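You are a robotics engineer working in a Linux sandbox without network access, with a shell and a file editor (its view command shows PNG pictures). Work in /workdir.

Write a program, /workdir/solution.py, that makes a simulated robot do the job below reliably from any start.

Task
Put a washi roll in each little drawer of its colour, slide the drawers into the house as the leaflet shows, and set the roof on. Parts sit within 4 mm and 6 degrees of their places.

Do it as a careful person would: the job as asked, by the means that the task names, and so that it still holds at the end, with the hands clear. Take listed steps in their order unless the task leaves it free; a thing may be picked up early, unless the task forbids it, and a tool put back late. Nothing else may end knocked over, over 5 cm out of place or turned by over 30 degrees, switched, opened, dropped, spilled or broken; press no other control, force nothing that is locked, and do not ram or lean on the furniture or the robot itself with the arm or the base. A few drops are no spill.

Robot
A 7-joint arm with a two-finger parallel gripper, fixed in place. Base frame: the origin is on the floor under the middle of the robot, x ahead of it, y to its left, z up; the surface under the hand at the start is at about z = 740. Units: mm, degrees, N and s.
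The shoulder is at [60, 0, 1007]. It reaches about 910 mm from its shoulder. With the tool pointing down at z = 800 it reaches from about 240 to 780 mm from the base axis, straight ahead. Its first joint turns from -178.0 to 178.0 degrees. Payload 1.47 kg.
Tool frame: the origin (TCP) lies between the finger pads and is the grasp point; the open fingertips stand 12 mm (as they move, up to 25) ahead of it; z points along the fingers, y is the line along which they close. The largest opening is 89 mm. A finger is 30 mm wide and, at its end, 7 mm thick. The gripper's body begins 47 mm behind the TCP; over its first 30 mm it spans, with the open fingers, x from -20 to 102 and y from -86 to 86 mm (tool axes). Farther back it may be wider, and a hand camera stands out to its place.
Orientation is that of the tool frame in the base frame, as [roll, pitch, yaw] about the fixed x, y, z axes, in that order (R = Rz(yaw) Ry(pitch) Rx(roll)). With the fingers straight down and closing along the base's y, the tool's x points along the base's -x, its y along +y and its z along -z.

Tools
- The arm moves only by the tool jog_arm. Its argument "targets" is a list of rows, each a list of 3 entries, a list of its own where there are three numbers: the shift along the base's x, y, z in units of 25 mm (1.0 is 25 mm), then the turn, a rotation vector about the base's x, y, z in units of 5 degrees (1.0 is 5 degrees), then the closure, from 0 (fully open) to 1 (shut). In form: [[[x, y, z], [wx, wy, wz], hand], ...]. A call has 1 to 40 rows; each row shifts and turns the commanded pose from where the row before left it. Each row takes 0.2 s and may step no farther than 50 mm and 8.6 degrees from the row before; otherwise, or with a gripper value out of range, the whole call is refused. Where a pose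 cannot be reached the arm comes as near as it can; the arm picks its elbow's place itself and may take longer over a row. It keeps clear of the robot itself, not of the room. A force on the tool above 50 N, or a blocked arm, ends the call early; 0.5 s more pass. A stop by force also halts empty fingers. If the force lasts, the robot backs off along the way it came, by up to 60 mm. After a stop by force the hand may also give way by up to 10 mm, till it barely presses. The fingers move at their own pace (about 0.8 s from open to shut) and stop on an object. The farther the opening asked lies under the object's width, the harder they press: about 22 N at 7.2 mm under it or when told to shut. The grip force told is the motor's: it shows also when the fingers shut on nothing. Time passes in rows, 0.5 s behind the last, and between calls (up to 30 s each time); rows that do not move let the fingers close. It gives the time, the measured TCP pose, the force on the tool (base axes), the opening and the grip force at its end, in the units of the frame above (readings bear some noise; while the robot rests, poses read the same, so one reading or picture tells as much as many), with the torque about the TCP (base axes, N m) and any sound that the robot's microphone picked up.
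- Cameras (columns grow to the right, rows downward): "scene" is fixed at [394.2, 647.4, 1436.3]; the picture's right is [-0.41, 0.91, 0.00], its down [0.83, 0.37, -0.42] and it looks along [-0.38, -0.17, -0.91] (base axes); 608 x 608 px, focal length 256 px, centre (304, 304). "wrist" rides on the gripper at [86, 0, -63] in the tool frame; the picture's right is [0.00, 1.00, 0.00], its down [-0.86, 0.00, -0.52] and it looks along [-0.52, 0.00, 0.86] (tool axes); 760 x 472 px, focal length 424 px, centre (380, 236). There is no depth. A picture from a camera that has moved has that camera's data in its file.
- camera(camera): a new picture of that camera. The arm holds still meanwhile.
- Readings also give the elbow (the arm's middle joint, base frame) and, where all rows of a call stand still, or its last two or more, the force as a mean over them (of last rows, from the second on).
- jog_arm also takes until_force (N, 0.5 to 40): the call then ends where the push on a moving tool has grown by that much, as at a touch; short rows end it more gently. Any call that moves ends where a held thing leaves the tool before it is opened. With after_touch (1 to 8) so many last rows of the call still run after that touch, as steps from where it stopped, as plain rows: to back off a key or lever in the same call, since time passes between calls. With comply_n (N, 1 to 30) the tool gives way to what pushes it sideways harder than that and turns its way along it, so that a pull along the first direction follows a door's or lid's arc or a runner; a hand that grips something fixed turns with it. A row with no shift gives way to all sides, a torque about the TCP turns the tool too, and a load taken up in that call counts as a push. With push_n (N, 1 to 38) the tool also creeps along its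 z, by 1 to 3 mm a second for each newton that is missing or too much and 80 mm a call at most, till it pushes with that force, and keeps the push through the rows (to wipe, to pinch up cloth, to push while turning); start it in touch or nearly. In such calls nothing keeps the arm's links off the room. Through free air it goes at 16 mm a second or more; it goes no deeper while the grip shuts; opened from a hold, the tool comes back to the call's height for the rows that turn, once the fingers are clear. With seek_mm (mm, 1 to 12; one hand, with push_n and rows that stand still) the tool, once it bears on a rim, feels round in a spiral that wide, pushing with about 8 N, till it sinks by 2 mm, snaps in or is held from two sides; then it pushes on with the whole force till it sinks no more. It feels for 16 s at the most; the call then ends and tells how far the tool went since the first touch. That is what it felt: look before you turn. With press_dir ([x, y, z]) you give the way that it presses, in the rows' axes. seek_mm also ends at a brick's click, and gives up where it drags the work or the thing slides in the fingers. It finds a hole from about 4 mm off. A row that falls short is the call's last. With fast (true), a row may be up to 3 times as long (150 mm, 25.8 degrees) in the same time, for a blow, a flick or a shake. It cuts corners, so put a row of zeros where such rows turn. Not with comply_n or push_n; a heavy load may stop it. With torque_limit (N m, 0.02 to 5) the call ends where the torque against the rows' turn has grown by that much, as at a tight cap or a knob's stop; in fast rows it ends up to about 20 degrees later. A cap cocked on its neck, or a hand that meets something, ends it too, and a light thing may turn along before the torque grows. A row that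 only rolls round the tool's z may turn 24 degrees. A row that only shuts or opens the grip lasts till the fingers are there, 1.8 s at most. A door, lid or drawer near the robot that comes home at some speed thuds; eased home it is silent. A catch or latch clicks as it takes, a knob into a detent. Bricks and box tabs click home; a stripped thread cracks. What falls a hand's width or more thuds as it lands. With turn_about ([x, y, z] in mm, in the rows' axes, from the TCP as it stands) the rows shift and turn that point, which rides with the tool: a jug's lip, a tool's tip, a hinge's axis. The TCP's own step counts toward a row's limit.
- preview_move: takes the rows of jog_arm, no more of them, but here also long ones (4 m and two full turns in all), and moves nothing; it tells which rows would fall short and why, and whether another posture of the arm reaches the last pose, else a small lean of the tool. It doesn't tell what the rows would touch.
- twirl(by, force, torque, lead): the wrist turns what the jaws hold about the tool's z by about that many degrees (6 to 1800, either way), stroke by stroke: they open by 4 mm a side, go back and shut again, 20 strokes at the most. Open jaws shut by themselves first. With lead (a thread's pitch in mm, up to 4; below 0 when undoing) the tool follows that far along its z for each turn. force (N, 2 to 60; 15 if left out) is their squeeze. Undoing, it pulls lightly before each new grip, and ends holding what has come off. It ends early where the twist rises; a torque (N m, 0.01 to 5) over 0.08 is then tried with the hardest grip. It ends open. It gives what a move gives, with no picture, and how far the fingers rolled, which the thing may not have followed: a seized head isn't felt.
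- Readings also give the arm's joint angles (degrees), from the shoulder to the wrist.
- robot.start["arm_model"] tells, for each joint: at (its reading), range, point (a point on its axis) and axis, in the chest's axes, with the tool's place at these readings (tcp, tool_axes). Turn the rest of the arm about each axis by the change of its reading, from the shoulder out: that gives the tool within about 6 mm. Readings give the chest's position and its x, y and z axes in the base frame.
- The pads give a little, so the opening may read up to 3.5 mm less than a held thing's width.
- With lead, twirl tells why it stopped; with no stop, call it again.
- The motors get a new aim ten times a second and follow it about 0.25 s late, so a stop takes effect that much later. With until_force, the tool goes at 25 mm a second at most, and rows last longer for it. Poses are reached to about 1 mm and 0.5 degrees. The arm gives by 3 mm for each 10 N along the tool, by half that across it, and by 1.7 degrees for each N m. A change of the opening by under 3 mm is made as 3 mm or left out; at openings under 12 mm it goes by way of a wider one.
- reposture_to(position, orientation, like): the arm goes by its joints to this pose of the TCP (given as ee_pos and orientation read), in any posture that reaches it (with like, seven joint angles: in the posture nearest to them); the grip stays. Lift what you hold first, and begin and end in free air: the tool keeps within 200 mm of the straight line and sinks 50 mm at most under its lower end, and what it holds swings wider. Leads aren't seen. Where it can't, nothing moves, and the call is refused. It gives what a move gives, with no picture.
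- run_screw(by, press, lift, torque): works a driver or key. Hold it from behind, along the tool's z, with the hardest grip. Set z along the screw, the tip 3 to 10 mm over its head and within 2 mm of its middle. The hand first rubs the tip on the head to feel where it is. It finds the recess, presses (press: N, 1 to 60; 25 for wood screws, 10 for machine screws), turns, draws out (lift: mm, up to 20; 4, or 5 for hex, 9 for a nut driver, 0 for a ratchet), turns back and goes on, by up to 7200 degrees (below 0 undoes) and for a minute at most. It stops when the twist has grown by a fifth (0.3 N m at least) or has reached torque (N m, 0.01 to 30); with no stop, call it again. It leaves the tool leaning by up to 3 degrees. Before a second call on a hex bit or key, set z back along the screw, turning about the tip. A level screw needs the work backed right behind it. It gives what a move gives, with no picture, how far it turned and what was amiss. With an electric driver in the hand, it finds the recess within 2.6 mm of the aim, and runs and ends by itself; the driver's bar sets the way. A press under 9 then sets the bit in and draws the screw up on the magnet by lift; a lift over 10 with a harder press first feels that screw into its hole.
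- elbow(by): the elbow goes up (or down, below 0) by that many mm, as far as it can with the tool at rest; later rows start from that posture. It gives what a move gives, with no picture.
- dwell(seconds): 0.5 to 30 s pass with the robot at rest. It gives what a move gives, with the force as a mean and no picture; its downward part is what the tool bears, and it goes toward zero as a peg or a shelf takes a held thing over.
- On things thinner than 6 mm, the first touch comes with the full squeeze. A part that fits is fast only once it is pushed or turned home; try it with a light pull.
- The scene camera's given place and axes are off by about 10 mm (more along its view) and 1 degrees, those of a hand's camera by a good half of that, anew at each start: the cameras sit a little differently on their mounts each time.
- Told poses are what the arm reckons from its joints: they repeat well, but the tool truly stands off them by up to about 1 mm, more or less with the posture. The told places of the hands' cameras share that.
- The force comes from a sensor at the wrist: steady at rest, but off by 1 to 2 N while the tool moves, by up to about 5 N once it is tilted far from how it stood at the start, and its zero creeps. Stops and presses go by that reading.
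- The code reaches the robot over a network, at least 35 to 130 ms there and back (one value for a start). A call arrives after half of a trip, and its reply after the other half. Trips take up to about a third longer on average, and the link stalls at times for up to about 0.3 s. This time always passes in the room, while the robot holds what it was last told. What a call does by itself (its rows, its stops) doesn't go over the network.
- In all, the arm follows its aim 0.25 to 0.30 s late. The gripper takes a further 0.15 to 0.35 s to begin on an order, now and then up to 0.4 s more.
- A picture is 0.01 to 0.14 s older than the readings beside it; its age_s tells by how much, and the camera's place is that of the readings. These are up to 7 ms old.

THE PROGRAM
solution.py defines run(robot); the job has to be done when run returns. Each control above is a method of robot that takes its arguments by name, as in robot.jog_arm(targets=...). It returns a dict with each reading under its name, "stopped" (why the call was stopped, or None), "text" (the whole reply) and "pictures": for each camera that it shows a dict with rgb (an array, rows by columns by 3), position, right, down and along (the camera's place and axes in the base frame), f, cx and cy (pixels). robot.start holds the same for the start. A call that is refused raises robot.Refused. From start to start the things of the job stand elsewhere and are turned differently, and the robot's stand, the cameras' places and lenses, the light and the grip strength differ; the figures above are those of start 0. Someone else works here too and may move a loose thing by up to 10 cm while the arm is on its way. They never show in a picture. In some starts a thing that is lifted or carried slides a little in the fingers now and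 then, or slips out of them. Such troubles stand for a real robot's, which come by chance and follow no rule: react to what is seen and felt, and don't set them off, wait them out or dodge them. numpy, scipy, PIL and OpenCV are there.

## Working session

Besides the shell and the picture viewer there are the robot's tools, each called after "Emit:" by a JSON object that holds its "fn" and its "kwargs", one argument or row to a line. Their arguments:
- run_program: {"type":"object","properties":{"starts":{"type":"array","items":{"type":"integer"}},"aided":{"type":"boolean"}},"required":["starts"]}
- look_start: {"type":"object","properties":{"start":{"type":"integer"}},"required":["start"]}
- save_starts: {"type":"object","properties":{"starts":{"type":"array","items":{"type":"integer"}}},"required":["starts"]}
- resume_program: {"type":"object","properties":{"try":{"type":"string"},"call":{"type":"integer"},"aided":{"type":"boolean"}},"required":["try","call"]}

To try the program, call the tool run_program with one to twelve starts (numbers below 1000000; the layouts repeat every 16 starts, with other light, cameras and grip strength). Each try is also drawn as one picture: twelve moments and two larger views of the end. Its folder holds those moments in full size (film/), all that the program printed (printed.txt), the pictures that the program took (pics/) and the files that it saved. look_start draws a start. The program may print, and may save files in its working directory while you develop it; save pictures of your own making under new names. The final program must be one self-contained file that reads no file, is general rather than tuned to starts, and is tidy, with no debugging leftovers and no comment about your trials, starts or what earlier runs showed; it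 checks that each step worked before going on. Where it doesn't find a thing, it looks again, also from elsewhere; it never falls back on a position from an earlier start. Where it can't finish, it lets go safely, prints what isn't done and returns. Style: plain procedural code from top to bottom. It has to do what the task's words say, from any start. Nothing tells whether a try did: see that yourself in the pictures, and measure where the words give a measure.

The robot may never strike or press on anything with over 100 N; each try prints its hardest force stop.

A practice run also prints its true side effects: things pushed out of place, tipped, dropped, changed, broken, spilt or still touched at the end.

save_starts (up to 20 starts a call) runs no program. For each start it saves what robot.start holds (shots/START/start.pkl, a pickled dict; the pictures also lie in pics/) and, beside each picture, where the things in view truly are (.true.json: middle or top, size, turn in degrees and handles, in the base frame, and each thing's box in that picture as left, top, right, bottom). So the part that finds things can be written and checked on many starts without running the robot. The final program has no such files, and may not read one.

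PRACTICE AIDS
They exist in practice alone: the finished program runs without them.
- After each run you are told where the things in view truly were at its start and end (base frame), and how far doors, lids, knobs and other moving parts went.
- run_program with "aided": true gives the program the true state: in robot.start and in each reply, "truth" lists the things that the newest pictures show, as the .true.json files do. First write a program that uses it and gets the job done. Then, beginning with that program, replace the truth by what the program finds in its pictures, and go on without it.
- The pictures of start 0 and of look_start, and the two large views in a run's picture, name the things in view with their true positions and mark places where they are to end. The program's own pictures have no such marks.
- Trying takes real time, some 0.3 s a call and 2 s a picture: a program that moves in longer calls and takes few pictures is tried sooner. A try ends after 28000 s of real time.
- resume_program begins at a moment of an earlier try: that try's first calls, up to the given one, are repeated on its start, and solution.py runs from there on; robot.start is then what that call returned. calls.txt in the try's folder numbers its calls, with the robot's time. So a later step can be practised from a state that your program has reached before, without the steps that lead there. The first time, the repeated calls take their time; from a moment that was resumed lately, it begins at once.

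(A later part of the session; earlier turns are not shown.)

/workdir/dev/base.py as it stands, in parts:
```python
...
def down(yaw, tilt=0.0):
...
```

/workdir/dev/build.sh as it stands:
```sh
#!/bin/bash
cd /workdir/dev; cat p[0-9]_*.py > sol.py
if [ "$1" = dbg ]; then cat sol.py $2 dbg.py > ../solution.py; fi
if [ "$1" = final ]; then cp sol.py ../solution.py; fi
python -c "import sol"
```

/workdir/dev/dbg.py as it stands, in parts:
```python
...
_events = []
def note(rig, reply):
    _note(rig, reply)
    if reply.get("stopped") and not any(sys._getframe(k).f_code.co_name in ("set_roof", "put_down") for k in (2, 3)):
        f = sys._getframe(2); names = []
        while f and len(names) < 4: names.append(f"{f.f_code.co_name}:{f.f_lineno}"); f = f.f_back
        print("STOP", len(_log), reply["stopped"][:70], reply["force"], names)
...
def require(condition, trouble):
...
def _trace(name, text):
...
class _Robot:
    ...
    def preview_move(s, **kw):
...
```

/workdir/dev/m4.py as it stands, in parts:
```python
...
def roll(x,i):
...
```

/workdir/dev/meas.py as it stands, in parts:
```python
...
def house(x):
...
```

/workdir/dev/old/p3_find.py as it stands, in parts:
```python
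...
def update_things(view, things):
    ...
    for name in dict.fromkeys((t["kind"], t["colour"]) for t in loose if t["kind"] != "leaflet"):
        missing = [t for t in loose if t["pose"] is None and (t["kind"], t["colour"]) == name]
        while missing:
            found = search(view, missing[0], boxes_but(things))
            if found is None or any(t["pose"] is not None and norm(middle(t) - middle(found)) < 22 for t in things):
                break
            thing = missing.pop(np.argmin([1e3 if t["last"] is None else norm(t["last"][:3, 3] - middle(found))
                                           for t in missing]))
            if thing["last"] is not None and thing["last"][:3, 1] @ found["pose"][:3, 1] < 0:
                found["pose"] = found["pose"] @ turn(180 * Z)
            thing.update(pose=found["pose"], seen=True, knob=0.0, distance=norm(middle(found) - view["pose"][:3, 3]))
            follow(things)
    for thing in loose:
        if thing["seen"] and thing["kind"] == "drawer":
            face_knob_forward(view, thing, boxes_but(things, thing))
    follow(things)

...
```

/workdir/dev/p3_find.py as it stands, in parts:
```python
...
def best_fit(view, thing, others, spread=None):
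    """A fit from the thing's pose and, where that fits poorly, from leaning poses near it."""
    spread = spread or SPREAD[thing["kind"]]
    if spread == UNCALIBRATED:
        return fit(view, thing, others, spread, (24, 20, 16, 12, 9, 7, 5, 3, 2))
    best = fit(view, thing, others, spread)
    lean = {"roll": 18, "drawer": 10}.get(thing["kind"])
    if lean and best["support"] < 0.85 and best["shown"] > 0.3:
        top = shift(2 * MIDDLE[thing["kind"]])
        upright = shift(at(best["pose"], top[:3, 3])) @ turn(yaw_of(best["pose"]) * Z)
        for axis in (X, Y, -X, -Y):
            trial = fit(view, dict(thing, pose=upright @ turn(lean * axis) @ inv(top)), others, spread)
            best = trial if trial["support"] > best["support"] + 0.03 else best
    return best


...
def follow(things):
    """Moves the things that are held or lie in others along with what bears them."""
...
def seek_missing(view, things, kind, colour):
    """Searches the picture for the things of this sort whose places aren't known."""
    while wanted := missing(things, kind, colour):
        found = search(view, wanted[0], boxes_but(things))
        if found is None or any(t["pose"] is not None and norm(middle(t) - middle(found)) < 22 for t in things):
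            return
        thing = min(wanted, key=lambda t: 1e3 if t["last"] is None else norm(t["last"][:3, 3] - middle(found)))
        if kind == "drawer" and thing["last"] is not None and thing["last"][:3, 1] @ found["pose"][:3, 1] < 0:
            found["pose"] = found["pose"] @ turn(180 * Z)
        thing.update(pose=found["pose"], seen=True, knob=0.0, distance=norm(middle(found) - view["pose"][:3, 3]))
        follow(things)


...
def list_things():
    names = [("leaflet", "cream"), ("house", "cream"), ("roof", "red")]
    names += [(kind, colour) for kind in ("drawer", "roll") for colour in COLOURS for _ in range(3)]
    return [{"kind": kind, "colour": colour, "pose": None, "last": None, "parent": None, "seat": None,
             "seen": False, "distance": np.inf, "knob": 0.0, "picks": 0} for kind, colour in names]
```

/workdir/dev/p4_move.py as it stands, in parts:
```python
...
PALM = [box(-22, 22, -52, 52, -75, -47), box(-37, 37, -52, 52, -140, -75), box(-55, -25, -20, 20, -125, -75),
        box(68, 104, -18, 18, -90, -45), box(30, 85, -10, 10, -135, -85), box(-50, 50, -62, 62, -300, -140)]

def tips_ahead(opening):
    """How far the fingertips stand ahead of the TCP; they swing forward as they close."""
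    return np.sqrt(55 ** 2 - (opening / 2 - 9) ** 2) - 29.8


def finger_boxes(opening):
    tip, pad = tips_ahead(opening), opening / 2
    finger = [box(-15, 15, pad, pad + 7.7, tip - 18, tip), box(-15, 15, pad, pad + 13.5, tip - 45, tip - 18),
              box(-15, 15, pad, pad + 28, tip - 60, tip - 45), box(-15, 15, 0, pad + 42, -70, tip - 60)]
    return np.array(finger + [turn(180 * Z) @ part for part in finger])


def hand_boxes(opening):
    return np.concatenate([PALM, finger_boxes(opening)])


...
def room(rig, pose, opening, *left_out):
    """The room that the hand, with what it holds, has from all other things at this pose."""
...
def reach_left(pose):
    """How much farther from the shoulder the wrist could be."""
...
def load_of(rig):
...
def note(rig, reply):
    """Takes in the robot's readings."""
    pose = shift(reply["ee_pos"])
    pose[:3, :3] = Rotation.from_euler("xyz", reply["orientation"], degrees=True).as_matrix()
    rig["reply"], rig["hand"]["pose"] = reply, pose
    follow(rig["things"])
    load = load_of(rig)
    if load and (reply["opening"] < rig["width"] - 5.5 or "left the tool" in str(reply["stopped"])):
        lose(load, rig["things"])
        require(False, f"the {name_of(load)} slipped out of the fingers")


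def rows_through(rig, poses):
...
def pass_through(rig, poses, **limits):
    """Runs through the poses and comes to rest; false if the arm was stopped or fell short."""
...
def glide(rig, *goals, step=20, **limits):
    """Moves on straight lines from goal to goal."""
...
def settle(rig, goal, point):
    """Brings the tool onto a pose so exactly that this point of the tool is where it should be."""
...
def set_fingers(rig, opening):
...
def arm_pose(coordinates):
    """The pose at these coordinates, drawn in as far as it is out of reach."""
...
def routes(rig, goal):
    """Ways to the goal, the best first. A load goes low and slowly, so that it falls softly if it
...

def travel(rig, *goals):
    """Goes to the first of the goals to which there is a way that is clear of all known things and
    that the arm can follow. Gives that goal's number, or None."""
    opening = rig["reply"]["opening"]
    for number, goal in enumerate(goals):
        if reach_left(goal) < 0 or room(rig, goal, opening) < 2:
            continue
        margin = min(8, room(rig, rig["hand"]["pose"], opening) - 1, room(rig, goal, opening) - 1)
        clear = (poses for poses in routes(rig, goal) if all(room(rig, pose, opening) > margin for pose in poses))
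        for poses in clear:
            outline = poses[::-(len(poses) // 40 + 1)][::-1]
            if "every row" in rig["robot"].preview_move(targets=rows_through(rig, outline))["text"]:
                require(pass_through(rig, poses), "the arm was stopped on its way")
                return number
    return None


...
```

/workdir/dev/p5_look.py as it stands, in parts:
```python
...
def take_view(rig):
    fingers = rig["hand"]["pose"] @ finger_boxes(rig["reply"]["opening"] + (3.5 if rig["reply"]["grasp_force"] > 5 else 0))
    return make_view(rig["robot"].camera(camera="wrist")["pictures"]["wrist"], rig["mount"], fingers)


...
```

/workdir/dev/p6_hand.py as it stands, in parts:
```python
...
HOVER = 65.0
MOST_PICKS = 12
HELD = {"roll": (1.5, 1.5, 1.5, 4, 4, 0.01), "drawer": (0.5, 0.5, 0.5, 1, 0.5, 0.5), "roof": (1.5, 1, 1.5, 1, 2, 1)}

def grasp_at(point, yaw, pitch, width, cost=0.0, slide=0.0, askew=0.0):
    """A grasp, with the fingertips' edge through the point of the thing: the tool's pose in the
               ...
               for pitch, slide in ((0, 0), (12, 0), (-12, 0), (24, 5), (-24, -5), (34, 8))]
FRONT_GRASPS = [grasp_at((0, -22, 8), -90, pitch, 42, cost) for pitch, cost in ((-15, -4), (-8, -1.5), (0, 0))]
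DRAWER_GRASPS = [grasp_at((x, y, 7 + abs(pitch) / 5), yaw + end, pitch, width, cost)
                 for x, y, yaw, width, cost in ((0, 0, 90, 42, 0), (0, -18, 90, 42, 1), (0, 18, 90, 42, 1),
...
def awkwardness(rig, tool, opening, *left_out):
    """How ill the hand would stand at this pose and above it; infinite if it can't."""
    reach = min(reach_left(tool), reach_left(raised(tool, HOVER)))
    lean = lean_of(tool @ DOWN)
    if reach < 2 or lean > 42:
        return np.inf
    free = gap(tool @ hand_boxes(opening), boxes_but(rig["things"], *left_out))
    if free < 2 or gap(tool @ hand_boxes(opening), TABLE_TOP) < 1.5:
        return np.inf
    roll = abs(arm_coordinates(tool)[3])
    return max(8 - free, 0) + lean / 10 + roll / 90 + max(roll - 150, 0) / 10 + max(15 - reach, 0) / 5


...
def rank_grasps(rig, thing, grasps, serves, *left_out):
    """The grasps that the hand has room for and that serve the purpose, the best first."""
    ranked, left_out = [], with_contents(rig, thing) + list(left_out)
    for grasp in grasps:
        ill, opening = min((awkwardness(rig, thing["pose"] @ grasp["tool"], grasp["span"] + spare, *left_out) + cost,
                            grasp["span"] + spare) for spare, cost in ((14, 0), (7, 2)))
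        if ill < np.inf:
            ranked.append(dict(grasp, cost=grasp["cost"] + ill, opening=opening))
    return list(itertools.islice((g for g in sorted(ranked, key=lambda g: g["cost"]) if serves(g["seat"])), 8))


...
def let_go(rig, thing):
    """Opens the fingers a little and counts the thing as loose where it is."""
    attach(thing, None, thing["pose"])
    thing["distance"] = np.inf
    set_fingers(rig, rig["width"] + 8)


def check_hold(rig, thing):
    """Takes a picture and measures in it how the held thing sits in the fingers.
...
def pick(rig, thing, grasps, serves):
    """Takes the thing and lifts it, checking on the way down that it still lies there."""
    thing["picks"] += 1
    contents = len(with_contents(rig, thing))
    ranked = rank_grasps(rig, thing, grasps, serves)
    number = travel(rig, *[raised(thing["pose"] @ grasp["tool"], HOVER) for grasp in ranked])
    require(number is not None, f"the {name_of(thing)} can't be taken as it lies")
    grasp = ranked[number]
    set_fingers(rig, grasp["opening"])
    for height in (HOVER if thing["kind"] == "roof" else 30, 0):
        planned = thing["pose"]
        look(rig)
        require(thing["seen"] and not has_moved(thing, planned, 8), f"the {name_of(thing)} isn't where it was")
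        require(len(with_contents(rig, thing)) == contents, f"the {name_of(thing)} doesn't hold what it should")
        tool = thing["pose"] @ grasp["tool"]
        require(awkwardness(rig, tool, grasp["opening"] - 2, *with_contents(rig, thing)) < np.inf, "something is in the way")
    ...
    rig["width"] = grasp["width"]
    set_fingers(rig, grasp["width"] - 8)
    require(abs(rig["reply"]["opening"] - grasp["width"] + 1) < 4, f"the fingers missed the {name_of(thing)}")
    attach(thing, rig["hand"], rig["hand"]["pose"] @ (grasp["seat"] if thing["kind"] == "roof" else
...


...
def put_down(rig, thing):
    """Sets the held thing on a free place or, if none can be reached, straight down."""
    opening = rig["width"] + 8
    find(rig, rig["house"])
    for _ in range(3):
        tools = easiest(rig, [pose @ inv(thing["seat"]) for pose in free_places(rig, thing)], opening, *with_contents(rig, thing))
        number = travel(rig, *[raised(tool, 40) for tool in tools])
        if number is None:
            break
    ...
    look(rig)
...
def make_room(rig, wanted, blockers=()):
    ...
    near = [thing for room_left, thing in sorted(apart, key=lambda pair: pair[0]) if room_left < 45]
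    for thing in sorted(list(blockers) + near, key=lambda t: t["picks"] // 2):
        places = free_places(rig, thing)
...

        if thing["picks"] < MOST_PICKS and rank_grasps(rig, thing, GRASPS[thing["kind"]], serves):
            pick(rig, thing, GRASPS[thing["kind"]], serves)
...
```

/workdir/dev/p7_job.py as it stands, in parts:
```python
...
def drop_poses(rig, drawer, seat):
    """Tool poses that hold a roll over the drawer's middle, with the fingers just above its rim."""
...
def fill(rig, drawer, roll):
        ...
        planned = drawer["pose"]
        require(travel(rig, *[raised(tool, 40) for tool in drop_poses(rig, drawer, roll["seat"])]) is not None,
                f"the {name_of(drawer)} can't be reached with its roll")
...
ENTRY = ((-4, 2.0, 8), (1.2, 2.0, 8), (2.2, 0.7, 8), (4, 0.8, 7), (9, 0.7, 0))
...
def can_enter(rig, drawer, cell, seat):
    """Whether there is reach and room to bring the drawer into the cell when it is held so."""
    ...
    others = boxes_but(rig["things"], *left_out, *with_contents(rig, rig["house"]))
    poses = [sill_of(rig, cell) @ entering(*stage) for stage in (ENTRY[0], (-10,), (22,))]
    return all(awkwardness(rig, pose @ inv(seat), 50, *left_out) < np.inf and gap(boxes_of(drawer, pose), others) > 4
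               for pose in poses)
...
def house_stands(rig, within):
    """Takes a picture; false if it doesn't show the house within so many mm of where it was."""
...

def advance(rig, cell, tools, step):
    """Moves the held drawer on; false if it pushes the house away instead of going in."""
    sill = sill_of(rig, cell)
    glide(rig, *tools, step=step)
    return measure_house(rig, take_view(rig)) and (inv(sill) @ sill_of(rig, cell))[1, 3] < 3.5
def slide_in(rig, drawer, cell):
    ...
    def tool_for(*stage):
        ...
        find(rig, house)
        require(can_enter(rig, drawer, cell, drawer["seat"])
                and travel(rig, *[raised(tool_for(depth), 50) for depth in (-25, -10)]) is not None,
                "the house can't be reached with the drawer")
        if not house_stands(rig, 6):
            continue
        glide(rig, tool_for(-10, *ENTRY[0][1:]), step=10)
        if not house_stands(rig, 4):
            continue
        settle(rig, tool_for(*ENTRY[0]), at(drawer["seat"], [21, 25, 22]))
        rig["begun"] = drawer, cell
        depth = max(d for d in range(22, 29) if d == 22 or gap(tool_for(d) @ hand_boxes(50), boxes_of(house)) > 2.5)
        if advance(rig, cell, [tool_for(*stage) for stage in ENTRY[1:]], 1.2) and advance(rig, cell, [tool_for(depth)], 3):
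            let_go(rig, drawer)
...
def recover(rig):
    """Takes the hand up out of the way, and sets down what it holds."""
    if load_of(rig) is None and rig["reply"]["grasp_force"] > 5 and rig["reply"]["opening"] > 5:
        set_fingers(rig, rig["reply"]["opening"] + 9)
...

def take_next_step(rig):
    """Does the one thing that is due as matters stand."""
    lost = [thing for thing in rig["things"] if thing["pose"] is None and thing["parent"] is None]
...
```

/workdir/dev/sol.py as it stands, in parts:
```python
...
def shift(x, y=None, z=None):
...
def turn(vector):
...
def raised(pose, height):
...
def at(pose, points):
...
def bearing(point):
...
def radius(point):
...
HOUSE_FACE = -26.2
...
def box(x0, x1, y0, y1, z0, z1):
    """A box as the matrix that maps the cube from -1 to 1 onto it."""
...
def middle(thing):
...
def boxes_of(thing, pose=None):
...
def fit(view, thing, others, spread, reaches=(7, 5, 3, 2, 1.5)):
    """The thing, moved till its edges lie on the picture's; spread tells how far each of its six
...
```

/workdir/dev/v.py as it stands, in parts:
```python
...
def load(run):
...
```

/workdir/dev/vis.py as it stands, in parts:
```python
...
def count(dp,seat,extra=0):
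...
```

```bash
cd /workdir/dev; cat x_grip.py; cat v.py; cat vis.py; ls ../runs; cat ../runs/018*/printed.txt | head -60
```

```text
def run(robot):
    things = list_things()
    rig = {"robot": robot, "things": things, "leaflet": things[0], "house": things[1], "roof": things[2], "hand": {},
           "closure": 0.0, "mount": np.eye(4), "pattern": {1: 1}, "cells": {}, "begun": None}
    note(rig, robot.start)
    rig["leaflet"]["pose"] = shift(0, 2000, 0)
    learn_the_table(rig)
    def width(t):
        v = take_view(rig)
        return max((round(fit(v, dict(t, pose=t["pose"] @ np.diag([w / 42, 1, 1, 1])), NO_BOXES, (2, 2, 1, 3, 2, 3))["support"], 2), w) for w in np.arange(36, 43.1, 0.5))[1]
    unders = [(1, 56, 12), (1, 49, 12), (3.5, 46, 12), (1, 49, 0), (3.5, 48, 38)]
    for thing in things[3:12]:
        ranked = [g for g in rank_grasps(rig, thing, FRONT_GRASPS, lambda seat: True) if g["opening"] > 52]
        n = travel(rig, *[raised(thing["pose"] @ g["tool"], HOVER) for g in ranked]) if unders else None
        if n is None: continue
        g = ranked[n]; set_fingers(rig, g["opening"]); look(rig); under, to, up = unders.pop(0)
        out = [f"under {under} pitch {lean_of(g['tool'] @ DOWN):.0f} w0 {width(thing)}"]
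        rd = lambda tag: out.append(f"{tag} {rig['reply']['opening']} {rig['reply']['grasp_force']}")
        glide(rig, thing["pose"] @ g["tool"], step=10, until_force=6)
        set_fingers(rig, g["width"] - under); rd("shut")
        p = rig["hand"]["pose"]
        if up: glide(rig, raised(p, up)); rd("up"); glide(rig, p, step=5); rd("down")
        set_fingers(rig, to); rd(f"open {to}")
        if rig["reply"]["stopped"]: out.append(rig["reply"]["stopped"][:200])
        set_fingers(rig, 56); rd("wide")
        set_fingers(rig, 39); rd("again")
        set_fingers(rig, 56)
        glide(rig, raised(p, HOVER))
        print(name_of(thing), *out, "after", width(thing), sep=" | ")
"""v.py RUN [list | i j k ... | a-b] [sc=] [nc=] [crop=x0,y0,x1,y1]"""
from data import *; import sys
from sol import *
np.set_printoptions(linewidth=200,suppress=True,precision=1)
def load(run):
    d=sorted(glob.glob(f'/workdir/runs/*{run}'))[-1]; return pickle.load(open(d+'/log.pkl','rb'))
def view_of(l):
    return make_view(dict(l['pic'],rgb=cv2.imdecode(l['pic']['rgb'],1)),l['mount'],l.get('fingers',l['tool']@finger_boxes(l['opening']+3.5)))
def state(l,key='after'):
    T=[dict(t) for t in l.get(key,l['before'])]; hand={'pose':l['tool']}
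    for t in T: t['parent']=None if t['parent'] is None else hand if t['parent']<0 else T[t['parent']]
    return T
def overlay(l,sc=1,marks=True):
    v=view_of(l); im=cv2.resize(cv2.imdecode(l['pic']['rgb'],1),None,fx=sc,fy=sc,interpolation=cv2.INTER_CUBIC if sc>=1 else cv2.INTER_AREA); T=state(l)
    for t in T:
        if t['pose'] is None or not marks: continue
        o=boxes_but(T,t,*borne_by(T,t))
        if t['kind']=='roll' and t['parent'] is not None and t['parent'].get('kind')=='drawer': t=dict(t,kind='core'); o=t['parent']['pose']@WALLS
        P,n,off,f=match_edges(v,t,o,2)
        for uv,oo,ff in zip(pixels(v,P),off,f):
            cv2.circle(im,tuple(np.round(((uv+.5)*sc-.5)*8).astype(int)),7,(0,255,0) if ff and abs(oo)<0.8 else (255,0,255),-1,cv2.LINE_AA,3)
    return im
if __name__=='__main__':
    L=load(sys.argv[1]); opt=dict(a.split('=') for a in sys.argv[2:] if '=' in a); ids=[]
    for a in sys.argv[2:]:
        if '=' in a or a=='list': continue
        ids+=range(int(a.split('-')[0]),min(len(L),int(a.split('-')[1])+1)) if '-' in a else [int(a)]
    if 'list' in sys.argv:
        for i in ids or range(len(L)):
            l=L[i]; print(i,l['clock'],'<'.join(l['where']),arm_coordinates(l['tool']).round().astype(int),'o',l['opening'],'f',l['force'])
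    else:
        sc=float(opt.get('sc',0.6)); ims=[]
        for i in ids:
            im=overlay(L[i],sc,opt.get('marks','1')=='1')
            if 'crop' in opt: x0,y0,x1,y1=(int(int(c)*sc) for c in opt['crop'].split(',')); im=im[y0:y1,x0:x1].copy()
            cv2.putText(im,str(i)+' '+([w for w in L[i]['where'][1:] if w[:2]!='g:']+['-'])[0].split(':')[0],(4,16),0,0.55,(255,0,0),2); ims.append(im)
        save('t.png',ims,min(len(ims),int(opt.get('nc',3))))
from v import *
L=load('33'); l=L[72]; T=list_things(); house=T[1]; house['pose']=shift(300,300,740); d=T[3]
rig={'house':house}
v0=view_of(l); cam=inv(l['tool'])@v0['pose']
def count(dp,seat,extra=0):
    tool=dp@inv(seat)
    v=dict(v0,pose=tool@cam,fingers=tool@finger_boxes(43)); d['pose']=dp
    rows,ch=facing_edges(v,house); k=in_sight(v,at(house['pose'],rows[:,0]),np.concatenate([boxes_of(house),boxes_of(d)]))
    dirs=np.abs(np.cross(rows[k,1],rows[k,2])).argmax(1)
    return '%3d(%2d,%2d)'%(k.sum(),(dirs==0).sum(),(dirs==2).sum())
for g,name in ((FRONT_GRASPS[0],'p-15'),(FRONT_GRASPS[2],'p0')):
    print(name)
    for cell in ((0,1),(0,0),(1,1),(2,1)):
        S=sill_of(rig,cell)
        print(' ',cell,'-10:',count(S@entering(-10,2,8),g['seat']),' 9:',count(S@entering(9),g['seat']),' 25:',count(S@entering(25),g['seat']))
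    S=sill_of(rig,(0,1))
    for depth in (-22,-10):
      for x in (0,45,80):
        print('  depth',depth,'x',x,*[f'zb{zb} '+count(S@shift(x,0,zb-14)@entering(depth),g['seat']) for zb in (60,80,100,120)],' tilt15:',*[count(S@shift(x,0,zb-14)@entering(depth)@turn(15*X),g['seat']) for zb in (60,80,100)])
002_start1
003_start0
004_start1
005_start9
006_start0
006_start4
007_start12
007_start6
008_start16
008_start17
008_start18
008_start19
008_start20
008_start21
008_start22
008_start23
009_start24
009_start25
009_start26
009_start27
009_start28
009_start29
009_start30
009_start31
010_start32
011_start32
012_start32
013_start32
013_start42
014_start33
014_start38
014_start42
014_start48
015_start33
015_start48
016_start33
016_start42
017_start38
018_start33
teal drawer | under 1 pitch 15 w0 43.0 | shut 41.6 1.7 | up 41.6 2.0 | down 41.6 2.1 | open 56 55.7 0.1 | wide 55.7 0.1 | again 41.3 8.2 | after | 42.5
teal drawer | under 1 pitch 15 w0 42.0 | shut 41.6 1.9 | up 41.6 1.9 | down 41.6 2.0 | open 49 48.8 0.1 | wide 55.7 0.0 | again 41.3 8.2 | after | 42.0
STOP 19 stopped in row 8: the force on the tool changed by as much as was aske [0.2, 0.0, 1.6] ['glide:711', 'run:1438', 'run:1510', '<module>:74']
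yellow drawer | under 3.5 pitch 8 w0 42.5 | shut 41.3 9.2 | up 41.3 8.9 | down 41.3 9.4 | open 46 46.1 0.0 | wide 56.0 0.2 | again 41.3 7.9 | after | 42.5
yellow drawer | under 1 pitch 15 w0 42.5 | shut 41.9 1.9 | open 49 48.8 0.0 | wide 55.7 0.0 | again 41.3 7.2 | after | 42.5
yellow drawer | under 3.5 pitch 15 w0 42.5 | shut 41.3 9.5 | up 41.3 9.1 | down 41.3 9.3 | open 48 48.0 0.0 | wide 56.0 0.2 | again 41.3 7.6 | after | 42.5
pictures 26 clock 169.6 real 89
```

```bash
cd /workdir/dev; cat x_arm.py | head -60; ls ../runs/015*; cat ../runs/015_start33/printed.txt | head -70; ls ../shots | head -40
```

```text
def run(robot):
    things = list_things()
    rig = {"robot": robot, "things": things, "leaflet": things[0], "house": things[1], "roof": things[2], "hand": {},
           "closure": 0.0, "mount": np.eye(4), "pattern": {1: 1}, "cells": {}, "begun": None}
    note(rig, robot.start)
    def show(tag):
        r = rig["reply"]; c = arm_coordinates(rig["hand"]["pose"]); e = np.array(r["elbow"]) - SHOULDER
        print(tag, c.round().astype(int)[:4], np.round(r["joint angles"]).astype(int), "right", round(e @ at(turn(c[1] * Z), -Y)), "up", round(e[2]))
    def go(r, a, z, roll=0):
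        here = rig["hand"]["pose"]; s = arm_coordinates(here); s[3] += 360 * round((rig["reply"]["joint angles"][6] - s[3]) / 360)
        ok = pass_through(rig, sweep(here, [s, np.array([r, a, z, roll, 0, 0])], 30)); show(f"go {r} {a} {z} {roll} {ok}")
    def el(by):
        note(rig, robot.elbow(by=by)); show(f"elbow {by}")
    def scan():
        here = rig["hand"]["pose"]; s = arm_coordinates(here); out = []
        for r in (300, 370, 420, 500, 580):
            row = ""
            for a in (110, 115, 120, 125, 130, 135, 140, 145):
                p = sweep(here, [s, np.array([r, s[1], 845, 0, 0, 0]), np.array([r, a, 845, 0, 0, 0]), np.array([r, a, 778, 0, 0, 0])], 30)
                row += "#" if "every row" in robot.preview_move(targets=rows_through(rig, p[:40]))["text"] else "."
            out.append(f"{r}:{row}")
        print(*out)
    go(480, 98, 950); scan()
    el(-15); scan(); el(-25); scan(); el(-40); scan()
    go(600, 40, 950); go(430, 77, 1000); go(480, 98, 950); go(480, 98, 950, -150); go(480, 98, 950, 0); go(480, 98, 950, 150); go(480, 98, 950, 178); go(480, 98, 950, 0)
    el(200); go(600, 40, 950); el(200); el(-30); go(480, 98, 950)
    el(200); go(600, 40, 950); el(-30); el(200); go(600, 50, 950); el(-30); go(480, 98, 950)
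    take_view(rig)
../runs/015_start33:
calls.txt
film
film.png
log.pkl
pics
printed.txt
solution.py

../runs/015_start48:
calls.txt
film
film.png
log.pkl
pics
printed.txt
solution.py
STOP 12 stopped in row 8: the force on the tool changed by as much as was aske [0.2, -0.1, 0.9] ['glide:711', 'run:1434', 'run:1503', '<module>:74']
STOP 13 stopped in row 5: the held thing left the tool; the commanded pose is  [0.2, 0.4, -0.1] ['set_fingers:727', 'run:1436', 'run:1503', '<module>:74']
teal drawer [(np.float64(49.0), 48.8), ('air', 40.0, 0.1), (0, 41.9, 0.1), (1, 41.9, 2.1), 1.5, (1.5, 42.4, 0.1), (2, 39.7, 0.1), 0.1, (2.5, 39.7, 0.1), (3, 39.2, 1.6)]
STOP 16 stopped in row 5: the held thing left the tool; the commanded pose is  [-0.4, 0.0, -0.2] ['set_fingers:727', 'run:1436', 'run:1503', '<module>:74']
yellow drawer [(np.float64(49.0), 48.8), ('air', 40.0, 0.1), (0, 41.9, 0.2), (1, 41.9, 2.4), 1.8, (1.5, 40.0, 0.1), (2, 40.0, 0.1), 0.0, (2.5, 39.2, 0.6), (3, 39.2, 0.5)]
roof [(np.float64(71.2), 71.2), ('air', 55.2, 0.0), (0, 57.3, 0.0), (1, 56.3, 0.1), 0.1, (1.5, 56.0, 1.9), (2, 56.0, 2.4), 2.6, (2.5, 56.0, 18.1), (3, 56.0, 18.2)]
pictures 20 clock 172.7 real 202
0
1
10
11
12
13
14
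15
2
3
4
5
6
7
8
9
```

```bash
cd /workdir/dev; python vis.py; cat ../runs/016_start33/printed.txt | head -60; cat ../runs/017_start38/printed.txt | head -60
```

```text
teal drawer | under 3 pitch 15 w0 43.0 | shut 41.3 7.7 | up 41.3 7.3 | w 41.5 | moved 41.3 8.2 | down 41.3 7.7 | open 49.9 0.1 | after | 43.0
teal drawer | under 4 pitch 15 w0 42.5 | shut 41.3 10.6 | up 41.3 10.4 | w 41.0 | moved 41.3 10.0 | down 41.3 10.4 | open 49.6 0.0 | after | 42.0
STOP 21 stopped in row 8: the force on the tool changed by as much as was aske [0.9, -0.5, 2.9] ['glide:711', 'run:1438', 'run:1507', '<module>:74']
yellow drawer | under 5 pitch 15 w0 42.5 | shut 40.0 14.1 | up 40.0 13.3 | w 40.5 | moved 40.0 14.0 | down 40.0 13.3 | open 49.6 0.1 | after | 41.5
yellow drawer | under 6 pitch 15 w0 42.5 | shut 40.8 15.2 | up 40.8 15.4 | w 37.5 | moved 40.8 14.8 | down 40.8 15.1 | open 49.9 0.0 | after | 41.5
yellow drawer | under 2 pitch 15 w0 42.5 | shut 41.6 3.2 | up 41.6 3.7 | w 42.0 | moved 41.6 3.2 | down 41.6 4.1 | open 50.4 0.0 | after | 42.5
pictures 31 clock 163.9 real 187
go 480 98 950 0 True [480  98 950   0] [ 65   3  34 117  -2  60   2] right 9 up 290
300:###..... 370:######## 420:######## 500:######## 580:########
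elbow -15 [480  98 950   0] [ 20  18  84 116 -20  63  15] right 81 up 277
300:###..... 370:######## 420:######## 500:######## 580:########
elbow -25 [480  98 950   0] [ 19  29  90 115 -32  68  24] right 130 up 256
300:###..... 370:######## 420:######## 500:######## 580:########
elbow -40 [480  98 951   0] [ 21  44  96 113 -46  77  33] right 185 up 212
300:###..... 370:######## 420:######## 500:######## 580:########
go 600 40 950 0 True [600  40 950   0] [ -7  51  75  81 -49  84  27] right 138 up 174
go 430 77 1000 0 True [430  77 999   0] [-14  43 110 118 -40  82  32] right 185 up 228
go 480 98 950 0 True [480  98 952   0] [ 20  38  93 114 -40  73  29] right 163 up 233
go 480 98 950 -150 True [ 480   98  949 -150] [  25   65  104  112  -62   92 -107] right 234 up 135
go 480 98 950 0 True [481  98 951   0] [ 20  38  93 114 -40  73  30] right 164 up 232
go 480 98 950 150 True [480  98 951 150] [ 29   9  72 116 -10  62 157] right 39 up 287
go 480 98 950 178 True [480  98 950 178] [143   4 -46 116   4  61 175] right -14 up 290
go 480 98 950 0 True [480  98 949   0] [137   4 -40 116   3  61  -2] right -11 up 290
elbow 200 [480  98 949   0] [137   4 -40 116   3  61  -2] right -11 up 290
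go 600 40 950 0 True [599  40 949   0] [ 78  37 -53  84  30  75 -18] right -89 up 216
elbow 200 [599  40 949   0] [ 68  31 -38  84  20  72 -12] right -60 up 229
elbow -30 [600  40 950   0] [ 83  42 -63  83  38  78 -22] right -112 up 201
go 480 98 950 0 True [479  98 950   0] [156   5 -60 117   5  60  -4] right -21 up 289
elbow 200 [479  98 950   0] [156   5 -60 117   5  60  -4] right -21 up 289
go 600 40 950 0 True [600  40 950   0] [ 81  40 -59  83  35  77 -20] right -103 up 206
elbow -30 [600  40 950   0] [ 87  51 -75  82  48  84 -27] right -137 up 175
elbow 200 [600  40 950   0] [ 68  31 -37  84  19  71 -11] right -59 up 230
go 600 50 950 0 True [599  50 950   0] [ 75  30 -32  84  16  71 -10] right -51 up 233
elbow -30 [599  50 950   0] [ 92  40 -60  83  35  77 -20] right -105 up 207
go 480 98 950 0 True [479  98 950   0] [151   4 -54 117   4  60  -3] right -17 up 290
pictures 1 clock 88.7 real 67Traceback (most recent call last):
  File "/workdir/dev/vis.py", line 2, in <module>
    L=load('33'); l=L[72]; T=list_things(); house=T[1]; house['pose']=shift(300,300,740); d=T[3]
                    ~^^^^
IndexError: list index out of range
```

```bash
cd /workdir/dev; sed -i "s/load('33')/load('014_start33')/" vis.py; python vis.py; python v.py 014_start33 list 66-76
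```

```text
p-15
  (0, 1) -10:  13( 1,12)  9:  34(20,14)  25:  49(29,20)
  (0, 0) -10:  37(16,21)  9:  56(36,20)  25:  62(39,23)
  (1, 1) -10:  23( 6,17)  9:  72(48,24)  25:  96(58,38)
  (2, 1) -10:  64(37,27)  9: 138(81,53)  25: 174(103,59)
  depth -22 x 0 zb60  50(36,14) zb80  78(44,34) zb100 121(65,56) zb120 178(96,78)  tilt15:  84(54,30) 114(64,50) 165(91,74)
  depth -22 x 45 zb60  75(49,26) zb80 128(70,45) zb100 165(89,63) zb120 208(114,81)  tilt15: 111(70,41) 158(87,58) 200(109,78)
  depth -22 x 80 zb60 102(63,36) zb80 176(98,53) zb100 216(114,65) zb120 236(130,77)  tilt15: 158(83,53) 214(110,68) 241(125,80)
  depth -10 x 0 zb60  61(39,22) zb80  99(57,42) zb100 137(67,69) zb120 200(102,86)  tilt15:  83(45,38) 125(67,58) 185(101,78)
  depth -10 x 45 zb60  83(53,30) zb80 153(87,50) zb100 182(96,73) zb120 219(119,87)  tilt15: 111(65,46) 166(90,63) 208(114,81)
  depth -10 x 80 zb60 116(65,44) zb80 194(103,61) zb100 232(116,79) zb120 257(132,89)  tilt15: 163(81,57) 215(111,72) 251(129,87)
p0
  (0, 1) -10:   3( 0, 3)  9:  14( 3,11)  25:  40(25,15)
  (0, 0) -10:  18(11, 7)  9:  28(13,15)  25:  53(36,17)
  (1, 1) -10:   6( 3, 3)  9:  31(10,21)  25:  78(53,25)
  (2, 1) -10:   8( 5, 3)  9:  76(41,35)  25: 143(89,51)
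  depth -22 x 0 zb60   3( 3, 0) zb80   8( 5, 3) zb100  49(38,11) zb120  83(49,34)  tilt15:  28(22, 6)  69(43,26) 110(60,50)
  depth -22 x 45 zb60  27(17,10) zb80  42(25,17) zb100  94(64,25) zb120 133(76,44)  tilt15:  57(39,18) 109(68,38) 156(85,58)
  depth -22 x 80 zb60  59(33,26) zb80  87(49,38) zb100 140(94,44) zb120 180(108,53)  tilt15:  89(57,32) 149(95,47) 206(111,62)
  depth -10 x 0 zb60  10( 8, 2) zb80  45(35,10) zb100  76(40,36) zb120 124(66,58)  tilt15:  46(35,11)  81(43,38) 129(67,62)
  depth -10 x 45 zb60  44(31,13) zb80  82(57,25) zb100 126(71,47) zb120 170(92,65)  tilt15:  75(52,23) 126(74,46) 174(95,66)
  depth -10 x 80 zb60  75(48,27) zb80 115(76,39) zb100 149(95,48) zb120 202(116,60)  tilt15:  99(62,35) 166(95,58) 218(112,72)
66 366.7 check_hold:1009<pick:1047<fill:1121<g:1452 [704  38 817  -7   0  12] o 29.6 f [-0.1, 0.3, -0.7]
67 378.0 check_hold:1009<fill:1127<g:1452<fill_next:1155 [544 114 836  -5   0  13] o 29.6 f [0.0, 0.1, -0.2]
68 384.4 look:829<fill:1136<g:1452<fill_next:1155 [544 114 848  -6  -1  12] o 37.6 f [-0.2, 0.3, -0.2]
69 391.6 look:829<pick:1035<slide_in:1225<g:1452 [ 489   98  840 -107    0  -15] o 55.7 f [0.1, 0.2, -0.4]
70 394.2 look:829<pick:1035<slide_in:1225<g:1452 [ 490   98  806 -107    0  -15] o 55.7 f [-0.2, 0.4, -0.3]
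71 401.1 check_hold:1009<pick:1047<slide_in:1225<g:1452 [ 490   98  815 -107    0  -15] o 38.1 f [0.2, 0.4, -0.3]
72 403.8 check_hold:1009<house_stands:1203<g:1452<slide_in:1231 [ 484   88  836 -137    0  -15] o 38.1 f [0.3, 0.3, -0.4]
73 406.0 check_hold:1009<house_stands:1203<g:1452<slide_in:1234 [ 494   87  793 -143   -1   -7] o 38.1 f [0.2, 0.2, -0.4]
74 416.4 look:829<look_at:906<find:913<slide_in:1227 [528  81 972   0   0  30] o 38.1 f [0.2, 0.0, -0.3]
75 426.8 check_hold:1009<house_stands:1203<g:1452<slide_in:1231 [ 485   88  837 -137   -1  -15] o 38.1 f [0.3, 0.3, -0.6]
76 429.0 check_hold:1009<house_stands:1203<g:1452<slide_in:1234 [ 494   87  792 -143   -1   -7] o 38.1 f [0.2, 0.4, -0.5]
```

```bash
cd /workdir/dev; cat > j.py <<'E'
from v import *
for r in sys.argv[1:]:
    L=load(r); print(r,' '.join(f"{i}:{l['joints'][2]:.0f}" for i,l in enumerate(L[:130]) if i%2==0))
E
python j.py 014_start33 014_start38 014_start42 014_start48; cat > /tmp/az.py <<'E'
import glob,json,numpy as np
for k in range(16):
    T=json.load(open(glob.glob(f'/workdir/shots/{k}/pics/*scene.true.json')[0]))
    T=T if isinstance(T,list) else T.get('things',T)
    if k==0: print(T[0])
    break
E
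python /tmp/az.py; cat lay.py | head -30
```

```text
014_start33 0:8 2:-16 4:22 6:58 8:64 10:41 12:50 14:123 16:125 18:74 20:58 22:53 24:65 26:50 28:48 30:57 32:44 34:43 36:73 38:57 40:55 42:58 44:46 46:42 48:43 50:77 52:48 54:47 56:86 58:64 60:62 62:62 64:56 66:54 68:74 70:79 72:88 74:102 76:80 78:47 80:42 82:42 84:47 86:50 88:48 90:78 92:71 94:79 96:84 98:81 100:77 102:40 104:41 106:82 108:114 110:113 112:65 114:48 116:27 118:38 120:41 122:38 124:40 126:34 128:38
014_start38 0:16 2:-26 4:38 6:25 8:43 10:23 12:36 14:33 16:27 18:25 20:52 22:38 24:37 26:43 28:4 30:5 32:37 34:-4 36:-5 38:18 40:7 42:-3 44:21 46:5 48:-7 50:18 52:2 54:-8 56:19 58:6 60:-11 62:-46 64:-32 66:-35 68:-35 70:-34 72:-36 74:-34
014_start42 0:12 2:-27 4:28 6:49 8:71 10:48 12:51 14:29 16:25 18:28 20:25 22:18 24:38 26:28 28:20 30:45 32:32 34:17 36:50 38:33 40:20 42:40 44:33 46:17 48:47 50:36 52:22 54:40 56:34 58:18 60:55 62:129 64:127 66:78 68:119 70:49 72:67 74:63 76:62 78:66 80:65 82:64 84:67 86:110 88:123 90:129 92:120 94:122 96:80 98:88 100:70 102:114 104:46 106:59 108:45 110:42 112:49 114:41 116:37 118:46 120:44 122:43 124:32 126:32 128:33
014_start48 0:13 2:-25 4:18 6:66 8:61 10:42 12:51 14:34 16:21 18:50 20:40 22:24 24:40 26:46 28:26 30:25 32:55 34:31 36:30 38:42 40:26 42:24 44:35 46:13 48:12 50:30 52:18 54:18 56:37 58:14 60:14 62:45 64:32 66:32 68:11 70:18 72:17 74:31 76:27 78:51 80:36 82:48 84:11 86:36 88:35 90:24 92:59 94:39 96:53 98:58 100:38 102:24 104:24 106:42 108:56 110:51 112:17 114:28 116:18 118:47 120:29 122:19 124:48 126:42 128:46
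{'name': 'drawer house', 'centre': [172.0, 600.0, 789.0], 'size': [138.0, 53.0, 98.0], 'yaw': -29.0, 'tilt': 0, 'foot_top_z': [740.0, 838.0], 'box': [293, 300, 349, 356]}
import pickle,numpy as np,cv2,json
def proj(p,P):
    d=P-p['position']; z=d@p['along']; return np.stack([p['cx']+p['f']*(d@p['right'])/z,p['cy']+p['f']*(d@p['down'])/z],-1)
tiles=[]
for i in range(16):
    s=pickle.load(open(f'shots/{i}/start.pkl','rb'))
    t=json.load(open(f'shots/{i}/pics/000_scene.true.json'))['things']
    rad=lambda x: np.hypot(x['centre'][0]-60,x['centre'][1]); az=lambda x: np.degrees(np.arctan2(x['centre'][1],x['centre'][0]-60))
    h=t[0]; T=[x for x in t if 'tray' in x['name']]; R=[x for x in t if 'roll' in x['name']]
    print(i,'house r%.0f az%.0f front-rel %.0f'%(rad(h),az(h),(h['yaw']-90-az(h)+180)%360-180),'| trays r %.0f..%.0f az %.0f..%.0f'%(min(map(rad,T)),max(map(rad,T)),min(map(az,T)),max(map(az,T))),'tilt',[x['tilt'] for x in T if x['tilt']],'| rolls r %.0f..%.0f az %.0f..%.0f'%(min(map(rad,R)),max(map(rad,R)),min(map(az,R)),max(map(az,R))),[x['tilt'] for x in R if x['tilt']],'start az %.0f'%np.degrees(np.arctan2(s['ee_pos'][1],s['ee_pos'][0]-60)))
    a=np.radians(az(h)); e1=np.array([np.sin(a),-np.cos(a),0]); e2=np.array([np.cos(a),np.sin(a),0])
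    U,V=np.meshgrid(np.arange(-600,600,2.5),np.arange(900,150,-2.5))
    P=np.array([60,0,750])+U[...,None]*e1+V[...,None]*e2
    uv=proj(s['pictures']['scene'],P).astype(np.float32)
    im=cv2.remap(s['pictures']['scene']['rgb'],uv[...,0],uv[...,1],cv2.INTER_LINEAR)[:,:,::-1].copy()
    cv2.circle(im,(240,360),int(720/2.5),(255,0,255),1)
    c=np.array(h['centre'])-[60,0,0]; f=np.array([np.sin(np.radians(h['yaw'])),-np.cos(np.radians(h['yaw'])),0])
    px=lambda q:(int((q@e1+600)/2.5),int((900-q@e2)/2.5))
    cv2.line(im,px(c),px(c+190*f),(255,0,0),2); cv2.putText(im,str(i),(5,25),0,0.8,(0,0,255),2)
    tiles.append(im)
cv2.imwrite('dev/t.png',np.vstack([np.hstack(tiles[k:k+4]) for k in range(0,16,4)]))
```

```bash
cd /workdir/dev; mkdir -p old2; cp p?_*.py dbg.py old2/; python - <<'E'
import re
def sub(fn, a, b, n=1):
    s=open(fn).read(); assert s.count(a)>=1, (fn,a); assert n!=1 or s.count(a)==1,(fn,a,s.count(a)); open(fn,'w').write(s.replace(a,b))
# 3: orientation
sub('p3_find.py','''if kind == "drawer" and thing["last"] is not None and thing''','''if thing["last"] is not None and thing''')
# 6: wide reaches
sub('p3_find.py','''    best = fit(view, thing, others, spread)
    lean =''','''    best = fit(view, thing, others, spread)
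    if best["support"] < 0.7:
        best = max(best, fit(view, thing, others, spread, (16, 12, 9, 7, 5, 3, 2, 1.5)), key=lambda t: t["support"])
    lean =''')
sub('p3_find.py','''"""A fit from the thing's pose and, where that fits poorly, from leaning poses near it."""''','''"""A fit from the thing's pose; where that fits poorly, one that reaches farther or starts leaning."""''')
sub('p3_find.py','''"knob": 0.0, "picks": 0}''','''"knob": 0.0, "picks": 0, "moves": 0}''')
# 4: fingers
sub('p4_move.py','''def finger_boxes(opening):
    tip, pad = tips_ahead(opening), opening / 2
    finger = [box(-15, 15, pad, pad + 7.7, tip - 18, tip), box(-15, 15, pad, pad + 13.5, tip - 45, tip - 18),
              box(-15, 15, pad, pad + 28, tip - 60, tip - 45), box(-15, 15, 0, pad + 42, -70, tip - 60)]
    return np.array(finger + [turn(180 * Z) @ part for part in finger])


def hand_boxes(opening):
    return np.concatenate([PALM, finger_boxes(opening)])
''','''def finger_boxes(opening, shape=FINGER_SEEN):
    tip, pad = tips_ahead(opening), opening / 2
    finger = [box(-15, 15, pad, pad + thick, tip - end, tip - start) for start, end, thick in shape]
    finger.append(box(-15, 15, 0, pad + 42, -70, tip - 60))
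    return np.array(finger + [turn(180 * Z) @ part for part in finger])


def hand_boxes(opening):
    return np.concatenate([PALM, finger_boxes(opening, FINGER_FELT)])
''')
sub('p4_move.py','''

def tips_ahead(opening):''','''FINGER_SEEN = ((0, 18, 7.7), (18, 45, 13.5), (45, 60, 28))
FINGER_FELT = ((0, 5, 10), (5, 12, 13.5), (12, 20, 17), (20, 45, 22), (45, 60, 28))
EASY_POSTURE = np.array([-33.0, 3, 34, 112, -2, 65, 2])


def tips_ahead(opening):''')
sub('p4_move.py','''def note(rig, reply):''','''def gripping(rig):
    return rig["reply"]["grasp_force"] > 0.7 and rig["reply"]["opening"] > 5


def note(rig, reply):''')
sub('p4_move.py','''(reply["opening"] < rig["width"] - 5.5 or "left the tool" in str(reply["stopped"]))''','''(not gripping(rig) or "left the tool" in str(reply["stopped"]))''')
sub('p5_look.py','''(3.5 if rig["reply"]["grasp_force"] > 5 else 0)''','''(3.5 if gripping(rig) else 0)''')
# 5: posture
sub('p4_move.py','''def travel(rig, *goals):
    """Goes to the first of the goals to which there is a way that is clear of all known things and
    that the arm can follow. Gives that goal's number, or None."""
    opening = rig["reply"]["opening"]
    for number, goal in enumerate(goals):
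        if reach_left(goal) < 0 or room(rig, goal, opening) < 2:
            continue
        margin = min(8, room(rig, rig["hand"]["pose"], opening) - 1, room(rig, goal, opening) - 1)
        clear = (poses for poses in routes(rig, goal) if all(room(rig, pose, opening) > margin for pose in poses))
        for poses in clear:
            outline = poses[::-(len(poses) // 40 + 1)][::-1]
            if "every row" in rig["robot"].preview_move(targets=rows_through(rig, outline))["text"]:
                require(pass_through(rig, poses), "the arm was stopped on its way")
                return number
    return None
''','''def near_mast(pose, limit):
    return bearing(pose[:3, 3]) > 100 and radius(pose[:3, 3]) < limit


def head_for(rig, goals, down=0):
    """Goes to the first of the goals to which there is a way that is clear of all known things and
    that the arm can follow, and from which it can go so far down. Gives that goal's number, or None."""
    here, opening = rig["hand"]["pose"], rig["reply"]["opening"]
    for number, goal in enumerate(goals):
        if reach_left(goal) < 0 or room(rig, goal, opening) < 1.5:
            continue
        margin = min(8, room(rig, here, opening) - 1, room(rig, goal, opening) - 1)
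        limit = min(420, radius(here[:3, 3]) - 10, radius(goal[:3, 3]) - 10)
        clear = (poses for poses in routes(rig, goal)
                 if not any(near_mast(pose, limit) for pose in poses) and all(room(rig, pose, opening) > margin for pose in poses))
        for poses in itertools.islice(clear, 12):
            outline = poses[::-(len(poses) // 39 + 1)][::-1] + [raised(goal, -down)]
            if "every row" in rig["robot"].preview_move(targets=rows_through(rig, outline))["text"]:
                require(pass_through(rig, poses), "the arm was stopped on its way")
                return number
    return None


def straighten(rig):
    """Turns the arm's elbow back if it has swung to the side on which it meets the camera's mast."""
    if rig["reply"]["joint angles"][2] > 8:
        return False
    angle = np.clip(bearing(rig["hand"]["pose"][:3, 3]), -95, 95)
    parked = arm_pose([480, angle, 1000, 0, 0, 0])
    if head_for(rig, [parked]) is None:
        glide(rig, raised(rig["hand"]["pose"], parked[2, 3] - rig["hand"]["pose"][2, 3]))
    note(rig, rig["robot"].reposture_to(position=list(parked[:3, 3]), orientation=[180, 0, float(angle)],
                                        like=list(EASY_POSTURE + angle * np.eye(7)[0])))
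    return True


def travel(rig, *goals, down=0):
    """Heads for the first goal that can be reached, if need be from an easier posture."""
    number = head_for(rig, goals, down)
    return head_for(rig, goals, down) if number is None and goals and straighten(rig) else number
''')
# 1: grip
sub('p6_hand.py','''MOST_PICKS = 12
''','''SQUEEZE = {"roll": 8, "drawer": 3.5, "roof": 5}
RELEASE = {"roll": 8, "drawer": 5, "roof": 8}
''')
sub('p6_hand.py','''grasp_at((0, -22, 8), -90''','''grasp_at((0, -22, 10), -90''')
sub('p6_hand.py','''grasp_at((x, y, 7 + abs(pitch) / 5)''','''grasp_at((x, y, 10 + abs(pitch) / 8)''')
sub('p6_hand.py','''if free < 2 or gap''','''if free < 1 or gap''')
sub('p6_hand.py','''((14, 0), (7, 2))''','''((14, 0), (8, 1.5), (5, 4))''')
sub('p6_hand.py','''set_fingers(rig, rig["width"] + 8)''','''set_fingers(rig, rig["width"] + RELEASE[thing["kind"]])''')
sub('p6_hand.py','''HOVER) for grasp in ranked])''','''HOVER) for grasp in ranked], down=HOVER)''')
sub('p6_hand.py','''    set_fingers(rig, grasp["width"] - 8)
    require(abs(rig["reply"]["opening"] - grasp["width"] + 1) < 4, f''','''    set_fingers(rig, grasp["width"] - SQUEEZE[thing["kind"]])
    require(gripping(rig) and abs(rig["reply"]["opening"] - grasp["width"] + 1) < 3, f''')
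sub('p6_hand.py','''    opening = rig["width"] + 8
''','''    opening = rig["width"] + RELEASE[thing["kind"]]
''')
sub('p6_hand.py','''for tool in tools])
        if number is None:''','''for tool in tools], down=40)
        if number is None:''')
sub('p6_hand.py','''key=lambda t: t["picks"] // 2)''','''key=lambda t: t["moves"])''')
sub('p6_hand.py','''if thing["picks"] < MOST_PICKS and rank''','''if thing["moves"] < 3 and rank''')
sub('p6_hand.py','''            thing["picks"] += 1
            put_down''','''            thing["moves"] += 1
            put_down''')
sub('p7_job.py','''for tool in drop_poses(rig, drawer, roll["seat"])]) is not None''','''for tool in drop_poses(rig, drawer, roll["seat"])], down=40) is not None''')
sub('p7_job.py','''if load_of(rig) is None and rig["reply"]["grasp_force"] > 5 and rig["reply"]["opening"] > 5:''','''if load_of(rig) is None and gripping(rig):''')
sub('p7_job.py','''                take_next_step(rig)
''','''                straighten(rig)
                take_next_step(rig)
''')
# 2: hover
sub('p7_job.py','''(ENTRY[0], (-10,), (22,))]
    return all(awkwardness(rig, pose @ inv(seat), 50,''','''(ENTRY[0], (-20,), (22,))]
    return all(awkwardness(rig, pose @ inv(seat), 47,''')
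sub('p7_job.py','''        require(can_enter(rig, drawer, cell, drawer["seat"])
                and travel(rig, *[raised(tool_for(depth), 50) for depth in (-25, -10)]) is not None,
                "the house can't be reached with the drawer")
        if not house_stands(rig, 6):
            continue
        glide(rig, tool_for(-10, *ENTRY[0][1:]), step=10)
        if not house_stands(rig, 4):
            continue
        settle(''','''        side = cell[1] - 1 or np.sign(at(inv(house["pose"]), middle(drawer))[0])
        lookouts = [house["pose"] @ shift(x, HOUSE_FACE - 47, z) @ inv(drawer["seat"])
                    for x, z in ((70 * side, 85), (-70 * side, 85), (0, 115))]
        require(can_enter(rig, drawer, cell, drawer["seat"]) and travel(rig, *lookouts) is not None,
                "the house can't be reached with the drawer")
        if not house_stands(rig, 8) or not can_enter(rig, drawer, cell, drawer["seat"]):
            continue
        before = tool_for(-16, *ENTRY[0][1:])
        require(glide(rig, raised(before, max(30 - 25 * cell[0], 0)), before, step=10, until_force=6),
                "the drawer met something in front of the house")
        check_hold(rig, drawer)
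        if house["pose"] is None:
            continue
        settle(''')
sub('p7_job.py','''hand_boxes(50), boxes_of(house)) > 2.5)
        if advance(rig, cell, [tool_for(*stage) for stage in ENTRY[1:]], 1.2) and advance(rig, cell, [tool_for(depth)], 3):''','''hand_boxes(47), boxes_of(house)) > 2.5)
        glide(rig, *[tool_for(*stage) for stage in ENTRY[1:]], step=1.2)
        if advance(rig, cell, tool_for(19 - 5 * cell[0])) and advance(rig, cell, tool_for(depth)):''')
sub('p7_job.py','''def advance(rig, cell, tools, step):''','''def advance(rig, cell, tool):''')
sub('p7_job.py','''glide(rig, *tools, step=step)''','''glide(rig, tool, step=3)''')
sub('dbg.py','''not any(sys._getframe(k).f_code.co_name in ("set_roof", "put_down") for k in (2, 3))''','''not (sys._getframe(2).f_code.co_name == "glide" and sys._getframe(3).f_code.co_name in ("set_roof", "put_down") and "force on" in reply["stopped"])''')
E
grep -n "_trace(\"put_down\|_getframe" dbg.py | head; ./build.sh dbg
```

```text
10:    r = _rig["r"]; f = sys._getframe(1); names = []
24:    if reply.get("stopped") and not (sys._getframe(2).f_code.co_name == "glide" and sys._getframe(3).f_code.co_name in ("set_roof", "put_down") and "force on" in reply["stopped"]):
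25:        f = sys._getframe(2); names = []
44:_trace("put_down", lambda r, rig, t: name_of(t))
56:            g = sys._getframe(1).f_locals
```

```bash
cd /workdir/dev; cat > ed.py <<'E'
def sub(fn, a, b, n=1):
    s=open(fn).read(); assert s.count(a)>=1, (fn,a); assert n!=1 or s.count(a)==1,(fn,a,s.count(a)); open(fn,'w').write(s.replace(a,b))
E
python - <<'E'
from ed import sub
sub('p7_job.py','''        require(glide(rig, raised(before, max(30 - 25 * cell[0], 0)), before, step=10, until_force=6),
                "the drawer met something in front of the house")''','''        glide(rig, raised(before, (rig["hand"]["pose"] - before)[2, 3]))
        require(glide(rig, before, step=10, until_force=6), "the drawer met something in front of the house")''')
sub('dbg.py','''_trace("put_down",''','''_trace("straighten", lambda r, rig: r and str(np.round(rig['reply']['joint angles'])))
_trace("put_down",''')
E
./build.sh dbg
```

```text
(no output)
```

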